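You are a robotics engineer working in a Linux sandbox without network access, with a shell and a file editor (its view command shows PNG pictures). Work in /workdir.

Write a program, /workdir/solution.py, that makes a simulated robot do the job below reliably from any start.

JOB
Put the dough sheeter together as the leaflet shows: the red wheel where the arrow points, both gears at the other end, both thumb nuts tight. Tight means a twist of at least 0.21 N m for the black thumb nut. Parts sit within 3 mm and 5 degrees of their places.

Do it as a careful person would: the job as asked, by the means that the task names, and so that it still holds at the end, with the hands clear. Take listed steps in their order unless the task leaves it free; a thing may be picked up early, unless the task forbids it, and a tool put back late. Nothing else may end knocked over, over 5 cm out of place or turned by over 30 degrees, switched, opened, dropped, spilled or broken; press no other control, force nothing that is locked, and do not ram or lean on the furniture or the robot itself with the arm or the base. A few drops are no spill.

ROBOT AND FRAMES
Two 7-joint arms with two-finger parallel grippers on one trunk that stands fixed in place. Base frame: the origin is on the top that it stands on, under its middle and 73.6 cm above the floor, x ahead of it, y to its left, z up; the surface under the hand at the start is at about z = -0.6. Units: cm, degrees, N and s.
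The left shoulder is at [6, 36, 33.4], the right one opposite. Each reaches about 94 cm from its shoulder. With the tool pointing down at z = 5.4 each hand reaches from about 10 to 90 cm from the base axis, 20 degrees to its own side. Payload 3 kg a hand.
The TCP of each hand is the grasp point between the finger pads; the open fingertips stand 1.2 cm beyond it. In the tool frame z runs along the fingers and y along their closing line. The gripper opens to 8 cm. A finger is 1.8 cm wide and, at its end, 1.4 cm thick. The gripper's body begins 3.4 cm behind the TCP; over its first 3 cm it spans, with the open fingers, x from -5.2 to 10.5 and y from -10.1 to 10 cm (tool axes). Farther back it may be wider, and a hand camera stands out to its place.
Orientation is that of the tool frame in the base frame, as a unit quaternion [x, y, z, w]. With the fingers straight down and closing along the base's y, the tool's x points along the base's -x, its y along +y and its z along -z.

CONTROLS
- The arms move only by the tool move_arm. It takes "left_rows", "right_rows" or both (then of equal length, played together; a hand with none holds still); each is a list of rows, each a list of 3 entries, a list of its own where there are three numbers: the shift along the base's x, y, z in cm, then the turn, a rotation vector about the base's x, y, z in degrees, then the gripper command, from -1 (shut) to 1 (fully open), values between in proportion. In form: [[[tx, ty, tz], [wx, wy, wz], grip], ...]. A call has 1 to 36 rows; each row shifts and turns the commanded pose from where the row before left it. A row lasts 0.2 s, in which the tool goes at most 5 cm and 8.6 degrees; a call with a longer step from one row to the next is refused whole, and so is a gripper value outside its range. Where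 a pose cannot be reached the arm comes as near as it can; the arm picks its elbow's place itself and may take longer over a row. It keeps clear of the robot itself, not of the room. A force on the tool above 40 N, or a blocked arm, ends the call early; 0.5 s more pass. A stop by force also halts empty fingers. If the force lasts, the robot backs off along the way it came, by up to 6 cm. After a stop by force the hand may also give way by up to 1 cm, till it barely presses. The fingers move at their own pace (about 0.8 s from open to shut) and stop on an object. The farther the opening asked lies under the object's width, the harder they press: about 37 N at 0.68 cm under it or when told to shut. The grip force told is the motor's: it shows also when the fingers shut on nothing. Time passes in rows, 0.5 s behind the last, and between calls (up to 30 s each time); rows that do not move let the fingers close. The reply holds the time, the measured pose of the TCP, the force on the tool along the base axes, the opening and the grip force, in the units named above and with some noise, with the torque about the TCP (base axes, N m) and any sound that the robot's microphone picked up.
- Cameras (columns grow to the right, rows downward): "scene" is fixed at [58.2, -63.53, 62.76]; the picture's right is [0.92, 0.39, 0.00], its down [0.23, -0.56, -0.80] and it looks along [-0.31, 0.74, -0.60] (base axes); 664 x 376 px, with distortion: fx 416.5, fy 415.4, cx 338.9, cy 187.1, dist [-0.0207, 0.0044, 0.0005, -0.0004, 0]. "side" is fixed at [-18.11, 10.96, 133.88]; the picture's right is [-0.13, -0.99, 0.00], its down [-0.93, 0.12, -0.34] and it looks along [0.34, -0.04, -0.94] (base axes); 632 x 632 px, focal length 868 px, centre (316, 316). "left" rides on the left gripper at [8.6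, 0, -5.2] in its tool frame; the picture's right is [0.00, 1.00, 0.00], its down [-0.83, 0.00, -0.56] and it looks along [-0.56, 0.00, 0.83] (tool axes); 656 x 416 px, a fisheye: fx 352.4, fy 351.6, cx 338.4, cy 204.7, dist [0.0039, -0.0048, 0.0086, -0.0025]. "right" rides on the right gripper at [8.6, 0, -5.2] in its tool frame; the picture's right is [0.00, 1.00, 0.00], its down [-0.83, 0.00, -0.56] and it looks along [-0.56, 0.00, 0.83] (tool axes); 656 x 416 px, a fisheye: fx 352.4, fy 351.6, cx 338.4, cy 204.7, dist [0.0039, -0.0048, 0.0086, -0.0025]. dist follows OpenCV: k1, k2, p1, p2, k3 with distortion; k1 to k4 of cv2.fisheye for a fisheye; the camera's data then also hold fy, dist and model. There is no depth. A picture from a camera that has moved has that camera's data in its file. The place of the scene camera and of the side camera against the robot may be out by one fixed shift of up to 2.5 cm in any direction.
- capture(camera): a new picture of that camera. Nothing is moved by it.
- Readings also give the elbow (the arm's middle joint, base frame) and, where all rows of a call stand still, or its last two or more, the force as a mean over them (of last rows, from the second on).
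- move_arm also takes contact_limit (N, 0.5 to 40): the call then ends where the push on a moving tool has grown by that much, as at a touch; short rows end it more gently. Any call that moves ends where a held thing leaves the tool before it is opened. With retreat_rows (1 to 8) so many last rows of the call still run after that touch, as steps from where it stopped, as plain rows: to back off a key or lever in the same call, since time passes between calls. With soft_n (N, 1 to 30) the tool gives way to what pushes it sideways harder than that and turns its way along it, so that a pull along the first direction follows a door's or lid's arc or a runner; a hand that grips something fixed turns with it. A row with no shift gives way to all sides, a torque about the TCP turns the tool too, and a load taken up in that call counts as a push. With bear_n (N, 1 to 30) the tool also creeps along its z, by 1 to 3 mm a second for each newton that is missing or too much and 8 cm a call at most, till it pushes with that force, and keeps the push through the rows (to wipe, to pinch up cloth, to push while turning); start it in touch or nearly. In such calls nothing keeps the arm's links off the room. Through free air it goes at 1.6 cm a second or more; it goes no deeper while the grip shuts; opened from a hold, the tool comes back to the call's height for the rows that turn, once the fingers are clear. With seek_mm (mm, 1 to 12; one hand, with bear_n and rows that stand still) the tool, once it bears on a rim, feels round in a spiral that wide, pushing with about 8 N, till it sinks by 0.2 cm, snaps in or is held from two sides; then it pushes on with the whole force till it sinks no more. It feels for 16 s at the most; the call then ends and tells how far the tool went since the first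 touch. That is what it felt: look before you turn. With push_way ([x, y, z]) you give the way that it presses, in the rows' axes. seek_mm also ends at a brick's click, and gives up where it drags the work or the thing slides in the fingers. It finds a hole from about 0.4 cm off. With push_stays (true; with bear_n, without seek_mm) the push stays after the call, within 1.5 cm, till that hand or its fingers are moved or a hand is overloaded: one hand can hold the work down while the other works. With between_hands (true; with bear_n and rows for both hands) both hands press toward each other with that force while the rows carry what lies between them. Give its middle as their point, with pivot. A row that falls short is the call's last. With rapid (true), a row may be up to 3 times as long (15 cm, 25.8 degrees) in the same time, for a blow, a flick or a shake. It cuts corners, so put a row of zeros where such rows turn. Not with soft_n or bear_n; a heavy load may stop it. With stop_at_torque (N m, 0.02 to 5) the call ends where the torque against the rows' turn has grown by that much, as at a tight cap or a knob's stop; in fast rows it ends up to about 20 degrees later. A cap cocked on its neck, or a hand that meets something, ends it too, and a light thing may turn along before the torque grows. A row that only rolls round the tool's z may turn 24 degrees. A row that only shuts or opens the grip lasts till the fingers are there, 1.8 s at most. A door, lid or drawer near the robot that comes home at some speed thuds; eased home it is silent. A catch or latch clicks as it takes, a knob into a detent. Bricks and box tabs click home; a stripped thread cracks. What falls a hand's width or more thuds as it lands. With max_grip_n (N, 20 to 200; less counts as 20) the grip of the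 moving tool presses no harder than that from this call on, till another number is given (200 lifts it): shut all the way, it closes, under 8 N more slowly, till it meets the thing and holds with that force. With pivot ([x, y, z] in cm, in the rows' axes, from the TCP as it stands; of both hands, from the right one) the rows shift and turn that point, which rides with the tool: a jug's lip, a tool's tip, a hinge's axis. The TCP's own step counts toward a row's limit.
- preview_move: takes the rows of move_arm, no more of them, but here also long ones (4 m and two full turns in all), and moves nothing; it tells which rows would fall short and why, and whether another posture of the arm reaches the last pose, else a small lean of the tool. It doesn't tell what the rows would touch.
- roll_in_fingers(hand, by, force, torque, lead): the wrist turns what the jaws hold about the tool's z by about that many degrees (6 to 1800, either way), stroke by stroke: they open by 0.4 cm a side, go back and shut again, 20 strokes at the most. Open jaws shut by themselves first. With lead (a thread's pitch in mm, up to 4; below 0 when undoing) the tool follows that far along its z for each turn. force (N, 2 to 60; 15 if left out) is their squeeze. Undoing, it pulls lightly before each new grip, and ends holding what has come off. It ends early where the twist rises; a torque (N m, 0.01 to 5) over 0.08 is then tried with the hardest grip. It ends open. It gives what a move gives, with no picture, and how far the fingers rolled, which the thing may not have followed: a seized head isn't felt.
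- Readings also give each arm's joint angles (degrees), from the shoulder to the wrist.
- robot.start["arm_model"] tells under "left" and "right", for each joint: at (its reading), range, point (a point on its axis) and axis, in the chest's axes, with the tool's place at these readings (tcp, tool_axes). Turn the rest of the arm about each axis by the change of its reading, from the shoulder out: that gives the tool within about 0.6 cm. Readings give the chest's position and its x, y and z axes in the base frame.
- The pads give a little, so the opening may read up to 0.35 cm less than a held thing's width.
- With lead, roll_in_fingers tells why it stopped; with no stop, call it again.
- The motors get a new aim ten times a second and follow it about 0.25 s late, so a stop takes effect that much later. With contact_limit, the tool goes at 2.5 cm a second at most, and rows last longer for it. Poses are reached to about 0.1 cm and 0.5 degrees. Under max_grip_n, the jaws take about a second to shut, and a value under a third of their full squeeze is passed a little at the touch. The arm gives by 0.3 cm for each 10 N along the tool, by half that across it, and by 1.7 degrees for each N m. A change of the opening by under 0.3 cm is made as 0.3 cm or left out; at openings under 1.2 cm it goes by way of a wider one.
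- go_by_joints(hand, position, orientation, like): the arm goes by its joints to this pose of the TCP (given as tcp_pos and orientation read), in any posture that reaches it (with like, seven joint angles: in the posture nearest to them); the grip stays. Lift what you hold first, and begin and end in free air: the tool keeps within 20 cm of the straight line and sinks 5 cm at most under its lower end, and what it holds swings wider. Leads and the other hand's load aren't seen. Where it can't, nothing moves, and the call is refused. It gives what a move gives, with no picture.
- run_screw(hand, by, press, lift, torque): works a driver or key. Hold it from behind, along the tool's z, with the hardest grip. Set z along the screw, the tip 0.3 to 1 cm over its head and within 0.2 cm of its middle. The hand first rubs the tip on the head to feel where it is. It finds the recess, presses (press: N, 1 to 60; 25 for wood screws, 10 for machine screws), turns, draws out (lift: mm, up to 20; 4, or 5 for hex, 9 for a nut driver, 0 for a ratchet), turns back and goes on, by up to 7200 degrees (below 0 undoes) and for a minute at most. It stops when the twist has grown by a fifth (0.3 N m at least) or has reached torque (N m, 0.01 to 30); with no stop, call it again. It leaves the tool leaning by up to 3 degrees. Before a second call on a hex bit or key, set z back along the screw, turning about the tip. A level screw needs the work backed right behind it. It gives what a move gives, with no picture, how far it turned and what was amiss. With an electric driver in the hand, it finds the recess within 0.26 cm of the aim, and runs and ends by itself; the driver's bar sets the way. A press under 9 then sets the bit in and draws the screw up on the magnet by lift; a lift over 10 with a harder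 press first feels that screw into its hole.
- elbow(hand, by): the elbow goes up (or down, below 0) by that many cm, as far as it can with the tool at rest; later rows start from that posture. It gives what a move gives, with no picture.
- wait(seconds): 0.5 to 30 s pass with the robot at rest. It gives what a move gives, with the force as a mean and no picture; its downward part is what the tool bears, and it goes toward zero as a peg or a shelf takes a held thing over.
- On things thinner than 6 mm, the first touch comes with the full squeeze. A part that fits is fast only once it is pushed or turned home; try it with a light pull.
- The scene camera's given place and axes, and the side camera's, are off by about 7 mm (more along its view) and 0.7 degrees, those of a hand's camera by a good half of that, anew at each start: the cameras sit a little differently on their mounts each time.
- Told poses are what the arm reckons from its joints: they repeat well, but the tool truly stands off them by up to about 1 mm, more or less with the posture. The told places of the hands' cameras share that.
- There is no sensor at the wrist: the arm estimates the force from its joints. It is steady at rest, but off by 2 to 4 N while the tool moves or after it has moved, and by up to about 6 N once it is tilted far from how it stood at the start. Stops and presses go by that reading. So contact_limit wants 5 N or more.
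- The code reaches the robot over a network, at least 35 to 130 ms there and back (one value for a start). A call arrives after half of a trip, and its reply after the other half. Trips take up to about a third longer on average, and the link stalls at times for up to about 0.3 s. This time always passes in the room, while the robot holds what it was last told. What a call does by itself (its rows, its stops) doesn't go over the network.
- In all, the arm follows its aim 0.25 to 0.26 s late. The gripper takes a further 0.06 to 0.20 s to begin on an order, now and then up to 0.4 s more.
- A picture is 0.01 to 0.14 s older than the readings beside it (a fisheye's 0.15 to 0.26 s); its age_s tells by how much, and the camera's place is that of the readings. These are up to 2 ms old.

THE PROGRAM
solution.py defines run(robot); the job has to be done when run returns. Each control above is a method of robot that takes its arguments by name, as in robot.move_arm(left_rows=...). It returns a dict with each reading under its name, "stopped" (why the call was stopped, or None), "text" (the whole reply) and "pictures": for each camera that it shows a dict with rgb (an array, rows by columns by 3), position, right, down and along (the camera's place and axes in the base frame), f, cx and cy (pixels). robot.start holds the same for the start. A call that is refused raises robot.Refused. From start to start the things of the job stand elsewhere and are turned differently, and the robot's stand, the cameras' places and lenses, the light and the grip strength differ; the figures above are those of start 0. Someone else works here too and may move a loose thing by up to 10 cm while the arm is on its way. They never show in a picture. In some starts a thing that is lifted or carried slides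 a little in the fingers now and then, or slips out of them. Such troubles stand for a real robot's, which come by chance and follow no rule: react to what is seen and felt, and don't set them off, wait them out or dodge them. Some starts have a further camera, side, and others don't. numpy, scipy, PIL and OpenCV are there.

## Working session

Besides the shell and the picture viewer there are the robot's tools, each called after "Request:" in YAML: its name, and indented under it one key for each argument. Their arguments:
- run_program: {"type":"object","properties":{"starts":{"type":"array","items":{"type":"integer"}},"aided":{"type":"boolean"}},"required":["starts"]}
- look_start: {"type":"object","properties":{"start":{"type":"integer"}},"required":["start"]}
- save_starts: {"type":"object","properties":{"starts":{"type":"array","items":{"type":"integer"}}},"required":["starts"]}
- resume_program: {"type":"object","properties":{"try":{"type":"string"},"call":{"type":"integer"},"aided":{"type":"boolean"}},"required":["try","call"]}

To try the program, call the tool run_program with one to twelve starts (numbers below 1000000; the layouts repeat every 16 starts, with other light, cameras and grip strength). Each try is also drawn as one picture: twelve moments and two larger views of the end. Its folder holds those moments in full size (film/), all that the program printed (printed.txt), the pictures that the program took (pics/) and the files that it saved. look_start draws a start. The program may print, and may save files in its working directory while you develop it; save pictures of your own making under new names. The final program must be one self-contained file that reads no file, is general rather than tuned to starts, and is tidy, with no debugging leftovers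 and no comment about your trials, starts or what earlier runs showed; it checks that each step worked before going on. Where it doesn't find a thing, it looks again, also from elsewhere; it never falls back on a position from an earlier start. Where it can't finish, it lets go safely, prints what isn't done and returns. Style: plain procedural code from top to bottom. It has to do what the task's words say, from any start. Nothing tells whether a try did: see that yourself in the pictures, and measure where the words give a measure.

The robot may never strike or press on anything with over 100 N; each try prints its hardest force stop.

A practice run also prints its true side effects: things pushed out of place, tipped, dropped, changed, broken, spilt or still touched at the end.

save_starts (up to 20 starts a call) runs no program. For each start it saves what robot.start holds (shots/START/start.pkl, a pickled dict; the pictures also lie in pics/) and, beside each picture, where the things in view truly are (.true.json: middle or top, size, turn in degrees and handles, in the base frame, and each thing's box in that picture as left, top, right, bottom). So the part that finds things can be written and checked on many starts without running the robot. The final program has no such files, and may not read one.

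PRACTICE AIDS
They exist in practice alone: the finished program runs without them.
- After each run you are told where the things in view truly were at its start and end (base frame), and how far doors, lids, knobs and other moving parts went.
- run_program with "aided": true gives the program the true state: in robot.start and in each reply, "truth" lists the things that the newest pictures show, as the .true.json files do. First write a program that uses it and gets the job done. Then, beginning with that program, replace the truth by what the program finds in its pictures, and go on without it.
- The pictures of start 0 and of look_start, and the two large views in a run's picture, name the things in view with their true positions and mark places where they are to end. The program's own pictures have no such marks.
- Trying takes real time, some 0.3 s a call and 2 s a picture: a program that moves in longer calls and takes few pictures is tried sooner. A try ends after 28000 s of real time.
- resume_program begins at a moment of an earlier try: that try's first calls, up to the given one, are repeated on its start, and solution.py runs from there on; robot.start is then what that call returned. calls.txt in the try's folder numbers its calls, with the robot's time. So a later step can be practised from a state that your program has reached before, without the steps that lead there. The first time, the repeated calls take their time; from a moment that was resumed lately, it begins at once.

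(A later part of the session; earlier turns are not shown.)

```bash
cd /workdir; cut -c1-230 runs/018_start1/log.txt | grep -v "still there\|  neighbour\|] take \|] closed"
```

```text
[  68    9] near [35.51 -8.62 -0.01] -92.79431928861575 0.9400928433209296 [array([-0.48,  0.23,  0.98]), array([ 0.17, -0.15,  0.62])]
[  80   14] candidate wheel roller [ 28.36 -20.67   2.58] 0.41 8
[  88   19] candidate plain roller [ 29.12 -41.03   4.47] 0.38 8
[  91   21] candidate bridge [35.47 18.97  1.52] 0.55 0
[  94   22] candidate plate [ 43.23 -36.31  -0.13] 0.57 0
[  94   22] candidate plate [58.27 20.62  0.  ] 0.56 2
[ 100   25] candidate block [17.15 -5.69  0.85] 0.49 4
[ 100   25] candidate block [14.2   3.89  0.84] 0.47 6
[ 100   25] candidate block [24.7  19.14  1.69] 0.43 3
[ 100   25] candidate block [38.77 31.66  1.87] 0.41 2
[ 110   34] candidate nut [49.28 -0.12  0.69] 0.62 1
[ 110   34] candidate nut [28.53 26.34  1.44] 0.47 8
[ 110   34] candidate nut [ 23.55 -68.92   0.69] 0.25 8
[ 110   34] candidate nut [ 10.87 -29.02   1.35] 0.25 37
[ 112   37] arrow {-1: np.float32(0.43198514), 1: np.float32(0.78305507)}
[ 133   37] arrow {-1: np.float32(0.5394378), 1: np.float32(0.9858798)}
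[ 146   37] arrow {-1: np.float32(0.6516232), 1: np.float32(1.2041644)}
[ 160   38] arrow {-1: np.float32(0.7579612), 1: np.float32(1.4058075)}
[ 171   38] arrow {-1: np.float32(0.8635858), 1: np.float32(1.5987873)}
[ 172   38] == checkpoint 1 step 0 clock 198.4 held False
[ 172   39] crowding []
[ 173   39] == checkpoint 2 step 0 clock 199.8 held False
[ 181   39] inspect wheel roller ['v033', 'v034'] 0.4 [ 28.27 -20.75   2.58] [-0.09 -0.08  0.  ] [0.09 0.   1.  ]
[ 183   41] plan wheel roller left shift 6.8 tilt 5 [2.82 0.   0.  ] 5.8 7.5 0
[ 195   41] lifted 3.77 [0.4, 0.2, -5.6] [0.02, 0.1, -0.04]
[ 196   41] seat v037 0.68 [-0.06 -0.03  0.02] [-0.06  0.61 -0.33]
[ 204   41] laid [ 16.   -15.     2.81] [ 0.03  0.05 -0.28]
[ 206   41] == checkpoint 3 step 0 clock 246.3 held False
[ 214   43] inspect wheel roller ['v038', 'v039'] 0.44 [ 15.7  -15.45   2.54] [-0.3  -0.45 -0.27] [0.09 0.   1.  ]
[ 214   43] plan wheel roller left exact 6.5 tilt 5 [-0.71  0.    0.  ] 5.8 22.5 0
[ 215   43] refused left [  77.7     4.01    0.    125.74    4.79   53.77 -134.35] it found no way there; nothing moved
[ 215   43] == checkpoint 4 step 0 clock 258.2 held False
[ 220   44] inspect wheel roller ['v040', 'v041'] 0.45 [ 15.72 -15.46   2.55] [ 0.01 -0.02  0.02] [0.09 0.   1.  ]
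[ 221   45] plan wheel roller left exact 13.1 tilt 5 [-2.82  0.    0.  ] 5.8 13.5 0
[ 238   45] lifted 3.78 [-0.3, -0.4, -5.4] [-0.06, -0.13, -0.09]
[ 239   45] seat v044 0.44 [-0.05 -0.04  0.09] [-0.    0.01 -0.03]
[ 242   45] put in wheel roller height 15.0 entry 8.16 short 0 tilt 0 [ 74.56   4.9  -20.   133.89   2.45  41.56 -40.05]
[ 243   45] seat v045 0.41 [-0.02  0.    0.  ] [ 0.   -0.13  0.01]
[ 243   46] frame v045 0.43 [-0.03 -0.   -0.02] [ 0.   -0.    0.35]
[ 248   46] seat v046 0.44 [ 0.02 -0.    0.01] [-0.    0.32 -0.11]
[ 248   46] frame v046 0.42 [ 0.06 -0.08 -0.07] [ 0.02 -0.03  0.15]
[ 260   46]   ! push_home glide left stopped in row 9 (left hand): the force on the tool changed by as much as was asked; the commanded pose now li [35.68 -5.75  5.21] off [ 0.08 -0.06  0.31] 0.3 F [-1.2, 1.5, -4.2] w 3.78
[ 260   46] push (0, 0) [ 0.08 -0.01  0.03] [-1.2, 1.5, -4.2] [-0.05, -0.08, 0.04] v047
[ 273   46] seated ['v048', 'v049'] 0.53 [-0.02 -0.1   0.06] 0.15
[ 274   46] == checkpoint 5 step 1 clock 341.4 held False
[ 281   47] inspect block ['v050', 'v051'] 0.46 [17.11 -5.72  0.9 ] [-0.04 -0.03  0.05] [0. 0. 1.]
[ 282   48] plan block left exact 9.2 tilt 10 [ 0.   -0.15  0.84] 4.1 7.5 0
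[ 293   48] lifted 2.13 [-1.0, 0.8, -2.2] [-0.03, -0.18, -0.12]
[ 294   48] seat v054 0.55 [-0.   -0.04  0.02] [ 0.16 -0.28 -0.33]
[ 297   48] put in block height 10.5 entry 6.15 short 1.5 tilt 10 [ 49.54   5.21   0.   134.64  10.11  47.9   39.1 ]
[ 298   48] seat v055 0.56 [0.04 0.   0.13] [ 0.07 -0.18 -0.08]
[ 298   48] frame v055 0.54 [ 0.03  0.03 -0.03] [-0.07  0.02  0.26]
[ 302   48] seat v056 0.58 [-0.03 -0.    0.04] [0.   0.3  0.02]
[ 302   48] frame v056 0.54 [ 0.05  0.01 -0.09] [0.01 0.1  0.03]
[ 311   48] push (0, 0) [-0.08 -0.02  1.44] [-4.2, 2.3, -1.5] [-0.12, 0.0, 0.09] v057
[ 318   48] seated ['v058', 'v059'] 0.45 [0.01 0.03 0.  ] 0.12
[ 318   48] == checkpoint 6 step 2 clock 400.5 held False
[ 327   49] inspect block ['v060', 'v061'] 0.56 [14.17  3.98  0.91] [-0.03  0.09  0.07] [-0.  0.  1.]
[ 328   50] plan block right exact 9.5 tilt 10 [-0.    0.15  0.84] 4.1 7.5 0
[ 339   50] lifted 2.13 [0.1, 1.0, -1.9] [0.18, 0.05, 0.04]
[ 340   50] seat v064 0.65 [ 0.03 -0.01 -0.03] [ 0.15 -0.24 -0.11]
[ 345   50] put in block height 10.5 entry 6.15 short 2.1 tilt 10 [ 35.67 -20.35   0.   167.82 -13.64  25.56  50.52]
[ 346   50] seat v065 0.62 [-0. -0.  0.] [ 0.05  0.13 -0.02]
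[ 346   50] frame v065 0.67 [ 0.05  0.02 -0.03] [-0.   -0.08 -0.02]
[ 351   50] seat v066 0.6 [0. 0. 0.] [-0.03 -0.03  0.03]
[ 351   50] frame v066 0.62 [ 0.04 -0.02 -0.02] [-0.   -0.08 -0.16]
[ 360   50] push (0, 0) [-0.01 -0.    1.99] [0.7, -0.6, 1.9] [0.25, 0.07, 0.26] v067
[ 367   50] seated ['v068', 'v069'] 0.55 [-0.04 -0.12  0.03] 0.2
[ 367   50] == checkpoint 7 step 3 clock 464.4 held False
[ 373   51] inspect plain roller ['v070', 'v071'] 0.4 [ 29.15 -40.99   4.51] [0.03 0.04 0.04] [0.01 0.   1.  ]
[ 374   52] plan plain roller right exact 10.1 tilt 30 [0. 0. 0.] 5.8 7.5 2.4
[ 386   52] lifted 3.76 [0.5, 1.1, -5.5] [0.01, 0.1, -0.01]
[ 387   52] seat v074 0.73 [ 0.07 -0.02 -0.01] [-0.01 -0.23  0.02]
[ 392   53] put in plain roller height 9.0 entry 4.14 short 0 tilt 0 [ 43.06  -9.08   0.   154.72  -0.64  34.7  -43.64]
[ 393   53] seat v075 0.61 [0.01 0.   0.01] [-0.    0.15 -0.03]
[ 393   53] frame v075 0.55 [ 0.01  0.01 -0.01] [-0.01 -0.01 -0.13]
[ 397   53] seat v076 0.67 [ 0.   -0.    0.01] [-0.    0.07  0.02]
[ 397   53] frame v076 0.53 [-0.02  0.01 -0.03] [ 0.02  0.04 -0.07]
[ 405   53] push (0, 0) [ 0.04  0.03 -0.  ] [0.0, -0.3, 0.7] [0.12, -0.1, 0.18] v077
[ 412   53] seated ['v078', 'v079'] 0.61 [ 0.07  0.05 -0.01] 0.09
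[ 413   53] == checkpoint 8 step 4 clock 526.6 held False
[ 418   54] inspect block ['v080', 'v081'] 0.54 [24.7  19.05  1.88] [ 0.   -0.09  0.19] [ 0. -0.  1.]
[ 418   54] plan block right exact 9.8 tilt 0 [0.   0.   1.15] 4.1 7.5 0
[ 430   54] lifted 2.13 [-0.4, 1.2, -2.3] [0.0, -0.12, -0.13]
[ 431   54] seat v084 0.62 [ 0.04 -0.02 -0.02] [ 0.33 -0.21  0.16]
[ 434   55] put in block height 6.0 entry 2.12 short 0.3 tilt 0 [ 48.75  -1.47   0.   145.52   0.81  35.95  50.73]
[ 435   55] seat v085 0.66 [-0.    0.    0.01] [ 0.04  0.03 -0.13]
[ 435   55] frame v085 0.64 [-0.05  0.02 -0.03] [-0.01  0.08 -0.07]
[ 439   55] seat v086 0.65 [-0.01  0.   -0.  ] [-0.17 -0.19 -0.11]
[ 439   55] frame v086 0.59 [-0.04  0.03 -0.02] [-0.02  0.09 -0.08]
[ 443   55] push (0, 0) [-0.05 -0.05  0.41] [-4.0, 0.6, 1.1] [0.03, 0.03, 0.1] v087
[ 449   55] seated ['v088', 'v089'] 0.49 [ 0.   0.1 -0. ] 0.13
[ 450   55] == checkpoint 9 step 5 clock 575.8 held False
[ 457   56] inspect block ['v090', 'v091'] 0.49 [38.74 31.5   1.89] [-0.03 -0.16  0.02] [-0.  0.  1.]
[ 457   56] plan block left exact 6.8 tilt 0 [0.   0.   1.15] 4.1 7.5 0
[ 470   56] lifted 2.13 [0.5, 0.4, -2.3] [-0.02, 0.16, -0.03]
[ 471   56] seat v094 0.52 [-0.03 -0.05  0.09] [ 0.26 -0.59  0.29]
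[ 474   57] put in block height 7.5 entry 2.12 short 0.3 tilt 1 [ 60.36  16.81   0.   117.     0.47  46.7   57.51]
[ 475   57] seat v095 0.55 [-0.01 -0.01  0.01] [0.07 0.13 0.39]
[ 475   57] frame v095 0.53 [ 0.14 -0.05 -0.04] [-0.01 -0.07  0.09]
[ 479   57] seat v096 0.53 [0. 0. 0.] [0.09 0.1  0.15]
[ 479   57] frame v096 0.5 [ 0.12 -0.03 -0.03] [ 0.03 -0.06  0.09]
[ 486   57] push (0, 0) [-0.02 -0.01  0.26] [-0.8, 1.8, -1.5] [-0.17, 0.01, -0.03] v097
[ 494   57] seated ['v098', 'v099'] 0.5 [-0.02 -0.07 -0.01] 0.17
[ 494   57] == checkpoint 10 step 6 clock 637.8 held False
[ 501   58] inspect bridge ['v100', 'v101'] 0.49 [35.36 18.91  1.56] [-0.11 -0.06  0.04] [0. 0. 1.]
[ 502   59] plan bridge left exact 4.7 tilt 0 [-0.    0.    2.55] 3.3 7.5 0
[ 514   59] lifted 1.32 [-0.9, -0.6, -4.1] [0.06, 0.03, -0.06]
[ 515   59] seat v104 0.59 [ 0.04 -0.05  0.14] [-0.22 -0.42 -0.13]
[ 519   59] put in bridge height 4.5 entry 1.96 short 0 tilt 1 [ 56.56   9.2    0.   128.94  -0.17  42.37 -36.25]
[ 520   59] seat v105 0.59 [ 0.02 -0.01  0.  ] [ 0.11 -0.02  0.07]
[ 520   59] frame v105 0.0 [-0. -0.  0.] [-0.  0.  0.]
[ 524   59] seat v106 0.58 [ 0.   -0.    0.01] [-0.15  0.11 -0.07]
[ 524   59] frame v106 0.53 [ 0.11 -0.07 -0.  ] [ 0.   -0.    0.02]
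[ 530   59] push (0, 0) [ 0.07  0.02 -0.16] [0.7, 0.9, -1.2] [0.02, 0.03, 0.13] v107
[ 536   59] seated ['v108', 'v109'] 0.47 [-0.   -0.15 -0.04] 0.17
[ 537   59] == checkpoint 11 step 7 clock 687.7 held False
[ 541   60] inspect nut ['v110', 'v111'] 0.55 [49.39 -0.13  0.66] [ 0.12 -0.   -0.03] [-0.  0.  1.]
[ 541   60] plan nut left exact 5.8 tilt 0 [0.   0.   1.14] 4.7 7.5 0
[ 553   60] lifted 2.75 [-0.2, 1.2, -1.4] [-0.07, 0.13, -0.03]
[ 554   60] seat v114 0.56 [-0.09 -0.04  0.09] [0.43 0.6  0.  ]
[ 561   60] put in nut height 4.5 entry 1.22 short 0 tilt 1 [  53.44   -0.53    0.    142.03    0.69   39.   -179.91]
[ 562   60] seat v115 0.59 [-0.03 -0.01  0.03] [-0.03  0.15  0.  ]
[ 562   61] frame v115 0.54 [-0.09  0.02 -0.04] [-0.03  0.01  0.03]
[ 565   61] seat v116 0.59 [-0.03 -0.    0.02] [-0.09 -0.02  0.  ]
[ 565   61] frame v116 0.55 [-0.08 -0.01 -0.04] [-0.05  0.01 -0.1 ]
[ 569   61]   ! start_thread glide left stopped in row 11 (left hand): the force on the tool changed by as much as was asked; the commanded pose now l [33.97 -1.77 15.7 ] off [ 0.03 -0.06  0.26] 0.2 F [-0.6, 0.2, -1.0] w 2.72
[ 569   61] touch [0.04 0.05 0.76]
[ 573   61]   ! start_thread bear_down left stopped in row 11 (left hand): the arm was blocked; the commanded pose is now the measured one [33.98 -1.61 15.3 ] off [0. 0. 0.] 0.0 F [0.4, 2.6, -2.3] w 2.72
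[ 573   61] bear 200 [34.14 -1.52 14.04] [0.4, 2.6, -2.3] [-0.15, 0.02, 0.01] stopped in row 11 (left hand): the arm was blocked; the commanded pose is now the measured one
[ 574   61]   ! set_opening glide left stopped in row 1 (left hand): the arm was blocked (upper arm on something outside); the commanded pose is now  [33.95 -1.63 15.3 ] off [-0.03 -0.02  0.  ] 0.2 F [-1.2, 0.9, -1.0] w 3.72
[ 574   61]   ! creep glide left stopped in row 2 (left hand): the arm was blocked (upper arm on something outside); the commanded pose is now  [33.9  -1.59 15.3 ] off [0.   0.1  0.26] 3.6 F [-0.9, 0.9, -0.8] w 3.72
[ 591   61]   ! put_in run_down left the arm has no room for the strokes [33.93 -1.61 15.27] off [0. 0. 0.] 0.0 F [-0.5, 0.9, -1.2] w 2.72
[ 592   61] rolled 2.0 the arm has no room for the strokes v117 0.37 0.57 [0.09 0.03 0.51] [ -31.5   65.8   88.6  136.5  -75.8   74.7 -210.5]
[ 593   61]   ! creep glide left stopped in row 1 (left hand): the arm was blocked (upper arm on something outside); the commanded pose is now  [33.79 -1.64 15.25] off [-0.11  0.05  0.07] 4.0 F [-1.3, 0.5, -1.9] w 3.67
[ 609   61]   ! put_in run_down left the arm has no room for the strokes [33.84 -1.69 15.23] off [0. 0. 0.] 0.0 F [-0.6, 0.7, -1.7] w 2.72
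[ 610   61] rolled 2.0 the arm has no room for the strokes v118 0.51 0.54 [0.07 0.01 0.54] [ -31.3   66.8   88.9  136.4  -76.5   75.9 -210.6]
[ 611   61]   ! creep glide left short [33.85 -1.71 15.24] off [-0.05 -0.02  0.03] 3.8 F [-0.7, 0.8, -1.6] w 2.76
[ 612   61]   ! steady glide left stopped in row 1 (left hand): the arm was blocked (hand on something outside); the commanded pose is now the m [33.35 -2.18 15.27] off [-0.53 -0.48  0.05] 3.9 F [-0.5, 2.4, -0.6] w 2.85
[ 620   61]   ! put_in run_down left the arm was blocked (hand on something outside); the commanded pose is now the measured one [33.35 -2.18 15.27] off [0. 0. 0.] 0.0 F [-0.4, 1.0, -1.5] w 2.79
[ 621   61] rolled 0.0 the arm was blocked (hand on something outside); the commanded pose is now the measured one v119 0.54 0.57 [0.07 0.01 0.54] [ -29.8   73.5   90.5  135.8  -80.6   82.7 -210.5]
[ 622   61]   ! creep glide left short [33.34 -2.2  15.26] off [-0.56 -0.51  0.06] 4.8 F [0.2, 1.0, -0.6] w 2.81
[ 624   61]   ! steady glide left short [33.34 -2.2  15.26] off [-0.67 -0.61  0.07] 5.7 F [-0.1, 1.2, -1.1] w 2.79
[ 647   61]   ! put_in run_down left the arm has no room for the strokes [33.35 -2.18 15.26] off [0. 0. 0.] 0.0 F [-0.1, 0.5, -0.8] w 2.79
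[ 648   61] rolled 2.0 the arm has no room for the strokes v120 0.54 0.55 [0.07 0.   0.54] [ -29.8   73.7   90.5  135.8  -80.7   82.8 -210.5]
[ 649   61]   ! creep glide left short [33.35 -2.18 15.25] off [-0.55 -0.49  0.05] 4.8 F [-0.8, 0.8, -1.0] w 2.79
[ 650   61]   ! steady glide left short [33.35 -2.18 15.25] off [-0.66 -0.59  0.06] 5.7 F [-0.8, 0.9, -1.1] w 2.79
[ 671   61]   ! put_in run_down left the arm has no room for the strokes [33.36 -2.18 15.25] off [0. 0. 0.] 0.0 F [0.2, -0.2, -1.2] w 2.79
[ 672   61] rolled 2.0 the arm has no room for the strokes v121 0.54 0.54 [0.06 0.01 0.54] [ -29.8   73.2   90.4  135.8  -80.4   82.4 -210.5]
[ 674   61]   ! creep glide left short [33.36 -2.18 15.24] off [-0.54 -0.49  0.03] 4.8 F [-0.8, 1.0, -1.1] w 2.79
[ 675   61]   ! steady glide left short [33.36 -2.18 15.24] off [-0.65 -0.59  0.04] 5.8 F [-0.9, 1.0, -1.2] w 2.79
[ 697   61]   ! put_in run_down left the arm has no room for the strokes [33.36 -2.18 15.22] off [0. 0. 0.] 0.0 F [-0.5, 0.7, -1.4] w 2.79
[ 698   61] rolled 2.0 the arm has no room for the strokes v122 0.54 0.55 [ 0.07 -0.    0.53] [ -29.7   73.7   90.5  135.8  -80.6   82.8 -210.5]
[ 699   61]   ! creep glide left short [33.37 -2.2  15.22] off [-0.53 -0.51  0.02] 4.8 F [-1.1, 1.1, -1.7] w 2.85
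[ 700   61]   ! steady glide left short [33.37 -2.2  15.22] off [-0.64 -0.61  0.02] 5.8 F [-1.1, 1.1, -1.6] w 2.85
[ 720   61]   ! put_in run_down left the arm has no room for the strokes [33.38 -2.19 15.21] off [0. 0. 0.] 0.0 F [-1.1, 1.0, -1.4] w 2.79
[ 722   61] rolled 2.0 the arm has no room for the strokes v123 0.53 0.55 [ 0.08 -0.    0.54] [ -29.7   73.9   90.5  135.8  -80.7   82.9 -210.5]
[ 722   61]   ! creep glide left short [33.38 -2.19 15.2 ] off [-0.52 -0.5  -0.  ] 4.7 F [-1.5, 1.4, -1.5] w 2.81
[ 724   61]   ! steady glide left short [33.38 -2.19 15.2 ] off [-0.62 -0.6  -0.01] 5.6 F [-1.4, 1.5, -1.5] w 2.79
[ 742   61]   ! put_in run_down left the arm has no room for the strokes [33.38 -2.19 15.19] off [0. 0. 0.] 0.0 F [-1.4, 1.5, -1.5] w 2.79
[ 743   61] rolled 2.0 the arm has no room for the strokes v124 0.54 0.54 [0.07 0.01 0.54] [ -29.8   73.9   90.4  135.8  -80.7   82.9 -210.5]
[ 743   61]   ! creep glide left short [33.38 -2.19 15.19] off [-0.52 -0.5  -0.02] 4.7 F [-1.4, 1.6, -1.6] w 2.81
[ 745   61]   ! steady glide left short [33.38 -2.19 15.19] off [-0.62 -0.6  -0.02] 5.6 F [-1.5, 1.7, -1.6] w 2.79
[ 765   61]   ! put_in run_down left the arm has no room for the strokes [33.38 -2.19 15.18] off [0. 0. 0.] 0.0 F [-1.1, 1.2, -1.7] w 2.79
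[ 766   61] rolled 2.0 the arm has no room for the strokes v125 0.54 0.55 [0.08 0.01 0.53] [ -29.8   73.7   90.4  135.8  -80.6   82.6 -210.5]
[ 767   61]   ! rise glide left stopped in row 1 (left hand): the arm was blocked (upper arm on something outside); the commanded pose is now  [33.34 -2.17 15.15] off [-0.04  0.02 -6.03] 0.4 F [-1.9, 0.9, -2.3] w 3.8
[ 771   63]   ! <genexpr> travel left stopped (left hand): the arm was blocked (upper arm on something outside); the commanded pose is now the measu [33.35 -2.2  15.24] off [ -0.02  -0.03 -24.68] 4.2 F [-1.7, 2.1, -2.3] w 2.79
```

```bash
cd /workdir && ls && wc -l src/*.py dbg.py
```

```text
__pycache__
build.sh
cal0.pkl
dbg.py
dev.py
fake.py
frames.pkl
lib0.py
mont.py
off.py
pics
pk.py
rooms.pkl
rs.py
runs
shots
solution.py
src
src_ctx4
start0
sv.py
t1.py
t10.py
t11.py
t12.py
t13.py
t14.py
t15.py
t16.py
t17.py
t18.py
t19.py
t2.py
t20.py
t21.py
t22.py
t23.py
t24.py
t25.py
t3.py
t4.py
t5.py
t6.py
t7.py
t8.py
t9.py
t_survey.py
test_go.py
tr.py
v
x_guard.py
x_nut.py
x_nut2.py
x_nut3.py
    79 src/a_head.py
   114 src/b_models.py
   218 src/c_edges.py
   102 src/d_arm.py
   313 src/e_motion.py
   221 src/f_find.py
   137 src/g_room.py
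    96 src/h_parts.py
   365 src/i_a_grips.py
   186 src/i_sight.py
   333 src/j_work.py
   105 src/k_run.py
    88 dbg.py
  2357 total
```

```bash
cd /workdir && cat src/a_head.py src/b_models.py
```

```text
"""Assembles the dough sheeter with two arms and their hand cameras.

Lengths are cm, angles degrees unless named otherwise. A pose is a 4 x 4 matrix.
"""
import cv2
import numpy as np
from scipy.spatial import cKDTree
from scipy.spatial.distance import cdist
from scipy.spatial.transform import Rotation

HANDS = ('left', 'right')
OTHER = {'left': 'right', 'right': 'left'}
X, Y, Z = np.eye(3)
DOWN = np.diag([-1.0, 1.0, -1.0])


# ---------------------------------------------------------------- poses

def turn(axis, degrees):
    """Rotation matrix about an axis."""
    axis = np.asarray(axis, float)
    return cv2.Rodrigues(axis / np.linalg.norm(axis) * np.radians(degrees))[0]


def pose(place=(0, 0, 0), axes=None):
    matrix = np.eye(4)
    matrix[:3, 3] = place
    if axes is not None:
        matrix[:3, :3] = axes
    return matrix


def nudge(six):
    """Pose from a shift and a rotation vector in degrees."""
    return pose(six[:3], cv2.Rodrigues(np.radians(six[3:6]))[0])


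def inverse(matrix):
    return pose(-matrix[:3, :3].T @ matrix[:3, 3], matrix[:3, :3].T)


def apply(matrix, points):
    return np.asarray(points, float) @ matrix[:3, :3].T + matrix[:3, 3]


def shifted(matrix, by):
    return pose(matrix[:3, 3] + by, matrix[:3, :3])


def rotation_vector(axes):
    return np.degrees(Rotation.from_matrix(axes).as_rotvec())


def angle_between(first, second):
    cosine = (np.trace(first[:3, :3].T @ second[:3, :3]) - 1) / 2
    return np.degrees(np.arccos(np.clip(cosine, -1, 1)))


def distance(first, second):
    return np.linalg.norm(first[:3, 3] - second[:3, 3])


def unit(vector):
    return vector / np.maximum(np.linalg.norm(vector, axis=-1, keepdims=True), 1e-9)


def heading(vector):
    return np.degrees(np.arctan2(vector[1], vector[0]))


def slant(vector):
    """How far a direction is from straight up."""
    return np.degrees(np.arccos(np.clip(vector[2], -1, 1)))


def wrapped(degrees):
    return (degrees + 180) % 360 - 180


# ---------------------------------------------------------------- shapes
# A solid is a row: kind, middle, half sizes, and how much x and y taper upwards. The sheeter's parts are given at a nominal
# size; the one scale that they share is measured on the frame.

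BOX, ROD_X, ROD_Z, HOLE = range(4)
SIGNS = (-1, 1)


def box(middle, half, taper=(0, 0)):
    return [BOX, *middle, *half, *taper]


def rod_x(start, end, radius, z=0.0):
    return [ROD_X, (start + end) / 2, 0, z, (end - start) / 2, radius, radius, 0, 0]


def rod_z(x, y, foot, top, radius, kind=ROD_Z):
    return [kind, x, y, (foot + top) / 2, radius, radius, (top - foot) / 2, 0, 0]


def pillar(x, y, foot, top, half_x, half_y, taper=(0, 0)):
    return box((x, y, (foot + top) / 2), (half_x, half_y, (top - foot) / 2), taper)


def bevelled(x, half, height, taper):
    """A box whose top and foot are drawn in over a height."""
    flat = half[2] - height
    return [pillar(x, 0, -flat, flat, *half[:2]), pillar(x, 0, flat, half[2], *half[:2], taper),
            pillar(x, 0, -half[2], -flat, *np.subtract(half[:2], taper), np.negative(taper))]


def model(solids, spacing):
    return {'solids': np.array(solids, float), 'spacing': spacing}


def parts_board(half_length, half_width):
    return model([pillar(0, 0, 0, 1.0, half_length, half_width)]
                 + [pillar(a * 4.95, half_width - 4.8, 1.0, 1.85, 0.6, 3.1) for a in SIGNS], 0.4)


# The frame's x runs along the rollers towards the wheel, z = 0 is the table.
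UPRIGHT_X, STUD_Y, PIN_X, PIN_Y = 7.27, 2.07, 3.53, 6.05
BASE_TOP, SLOT_FLOOR, PIN_POST_TOP, PIN_TOP, UPRIGHT_TOP, STUD_TOP = 0.78, 4.42, 6.76, 7.42, 13.02, 15.1
BRIDGE_THICKNESS = 0.78
CORNERS = [(a, b) for a in SIGNS for b in SIGNS]
ROLLER = [rod_x(-5.98, 5.98, 2.01), rod_x(-6.22, 6.22, 1.31), rod_x(-9.48, -8.64, 2.18)]
MODELS = {
    'frame': model(
        [pillar(0, 0, 0, BASE_TOP, 10.0, 8.5)]
        + [pillar(a * UPRIGHT_X, 0, BASE_TOP, SLOT_FLOOR, 0.79, 1.06) for a in SIGNS]
        + [rod_z(a * UPRIGHT_X, a * STUD_Y, UPRIGHT_TOP, STUD_TOP, 0.39) for a in SIGNS]
        + [pillar(a * UPRIGHT_X, b * 2.085, BASE_TOP, 12.7, 0.79, 1.025) for a, b in CORNERS]
        + [pillar(a * UPRIGHT_X, b * 2.085, 12.7, UPRIGHT_TOP, 0.79, 1.025, (0.18, 0.18)) for a, b in CORNERS]
        + [pillar(a * PIN_X, b * PIN_Y, BASE_TOP, PIN_POST_TOP, 0.84, 1.15) for a, b in CORNERS]
        + [rod_z(a * PIN_X, b * PIN_Y, PIN_POST_TOP, PIN_TOP, 0.3) for a, b in CORNERS]
        + [rod_z(a * 8.55, b * 7.07, BASE_TOP, 0.92, 0.51) for a, b in CORNERS], 0.5),
    'wheel roller': model(ROLLER + [rod_x(-8.64, 8.68, 1.0), rod_x(8.68, 9.88, 3.43)], 0.3),
    'plain roller': model(ROLLER + [rod_x(-8.64, 8.06, 1.0)], 0.3),
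    'block': model(bevelled(0, (0.85, 1.01, 1.1), 0.14, (0, 0.12))
                   + [solid for a in SIGNS for solid in bevelled(a * 0.995, (0.14, 1.4, 0.67), 0.16, (0.045, 0))], 0.25),
    'bridge': model([pillar(0, 0, 0, BRIDGE_THICKNESS, 8.52, 2.94), pillar(0, 0, BRIDGE_THICKNESS, 2.68, 3.36, 0.69)]
                    + [rod_z(a * UPRIGHT_X, a * STUD_Y, 0, BRIDGE_THICKNESS, 0.45, HOLE) for a in SIGNS], 0.3),
    'nut': model([rod_z(0, 0, -0.35, 0.72, 1.43), rod_z(0, 0, -0.75, -0.35, 0.9),
                  rod_z(0, 0, -0.75, 0.72, 0.39, HOLE)], 0.15),
    'plate': model([pillar(0, 0, 0, 0.58, 5.16, 2.83)] + [pillar(a * 5.415, 0, 0, 2.35, 0.255, 2.83) for a in SIGNS]
                   + [rod_z(a * PIN_X, 0, 0, 0.58, 0.42, HOLE) for a in SIGNS], 0.25),
    'rest': model([pillar(0, 0, 0, 1.0, 9.62, 8.01)] + [pillar(a * 7.3, b * 4.56, 1.0, 3.95, 0.58, 1.9) for a, b in CORNERS]
                  + [pillar(a * 7.3, b * 4.56 + c * 1.5, 3.95, 5.15, 0.58, 0.4) for a, b in CORNERS for c in SIGNS], 0.4),
}
SHEET = model([box((0, 0, -0.1), (20.45, 15.3, 0.1))], 1.0)
LEAFLET = model([box((0, 0, -7), (20.9, 15.6, 7))], 0.8)
LEAFLET_LEAN = 57.5
WHEEL_SWEEP = np.array([rod_x(8.85, 9.7, 3.58), rod_x(9.9, 12.3, 3.2)])

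# The hand in the tool's axes, and the robot's fixed parts in the base frame.
CAMERA_AXES = turn(Y, -34.23) @ turn(Z, 90)
NOMINAL_MOUNT = pose((8.55, 0, -5.1), CAMERA_AXES)
HAND_BODY = [
    (pose(), np.array([pillar(0, 0, -5.2, -3.4, 1.9, 10.05), pillar(0, 0, -7.4, -5.2, 2.55, 10.2),
                       pillar(0, 0, -10.8, -7.4, 3.15, 10.4), pillar(0, 0, -14.6, -10.8, 2.4, 10.2),
                       pillar(-4.1, 0, -8.6, -4.45, 1.1, 1.65), rod_z(0, 0, -19, -10.7, 4.5)])),
    (pose((9.1, 0, -6.45), CAMERA_AXES), np.array([box((0, 0, 0), (1.3, 1.3, 1.35))])),
    (pose((5.7, 0, -8.4), turn(Y, -29)), np.array([box((0, 0, 0), (3.6, 0.55, 0.6))]))]
ROBOT_FIXED = [
    (pose(), np.array([rod_z(0, 0, -1, 6, 5.1), pillar(-2.3, 0, 6, 11.5, 10.1, 2.8)]
                      + [pillar(3, a * 36, -1, 0, 13, 10) for a in SIGNS]
                      + [pillar(-1.5, a * 36, 0, 9, 8.2, 9.4) for a in SIGNS]
                      + [rod_z(6, a * 36, 0, 14, 7.3) for a in SIGNS])),
    (pose((0.3, 0, 11), turn(Y, -11.5)), np.array([rod_z(0, 0, 0, 75, 2.0), pillar(1, 0, 70, 90, 8, 8)]))]
# The robot keeps its hands this far from the arms' feet.
KEEP_CLEAR = [(pose(), np.array([rod_z(7.1, a * 35, 0, 18, 9.1) for a in SIGNS]))]


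def finger_solids(opening):
    return np.array([pillar(0, a * (opening / 2 + (inner + outer) / 2), back, tip, half, (outer - inner) / 2)
                     for a in SIGNS for back, tip, inner, outer, half in (
                         (-0.2, 1.2, 0, 1.42, 0.9), (-1.4, -0.2, 0, 1.95, 0.95), (-3.4, -1.4, 0.2, 2.6, 1.05))])


def surface_points(solids, spacing):
    """Points all over the solids' faces."""
    found = []
    for solid in solids[solids[:, 0] != HOLE]:
        lines = [np.linspace(-1, 1, int(np.ceil(2 * half / spacing)) + 1) for half in solid[4:7]]
        spots = np.stack(np.meshgrid(*lines, indexing='ij'), -1).reshape(-1, 3)
        spots = spots[np.abs(spots).max(1) == 1]
        if solid[0] != BOX:
            across = [1, 2] if solid[0] == ROD_X else [0, 1]
            spots[:, across] = unit(spots[:, across]) * np.abs(spots[:, across]).max(1, keepdims=True)
        found.append(solid_points(solid[None], np.zeros(len(spots), int), spots))
    points = np.concatenate(found)
    return points[inside_distance(solids, points) > -0.02]
```

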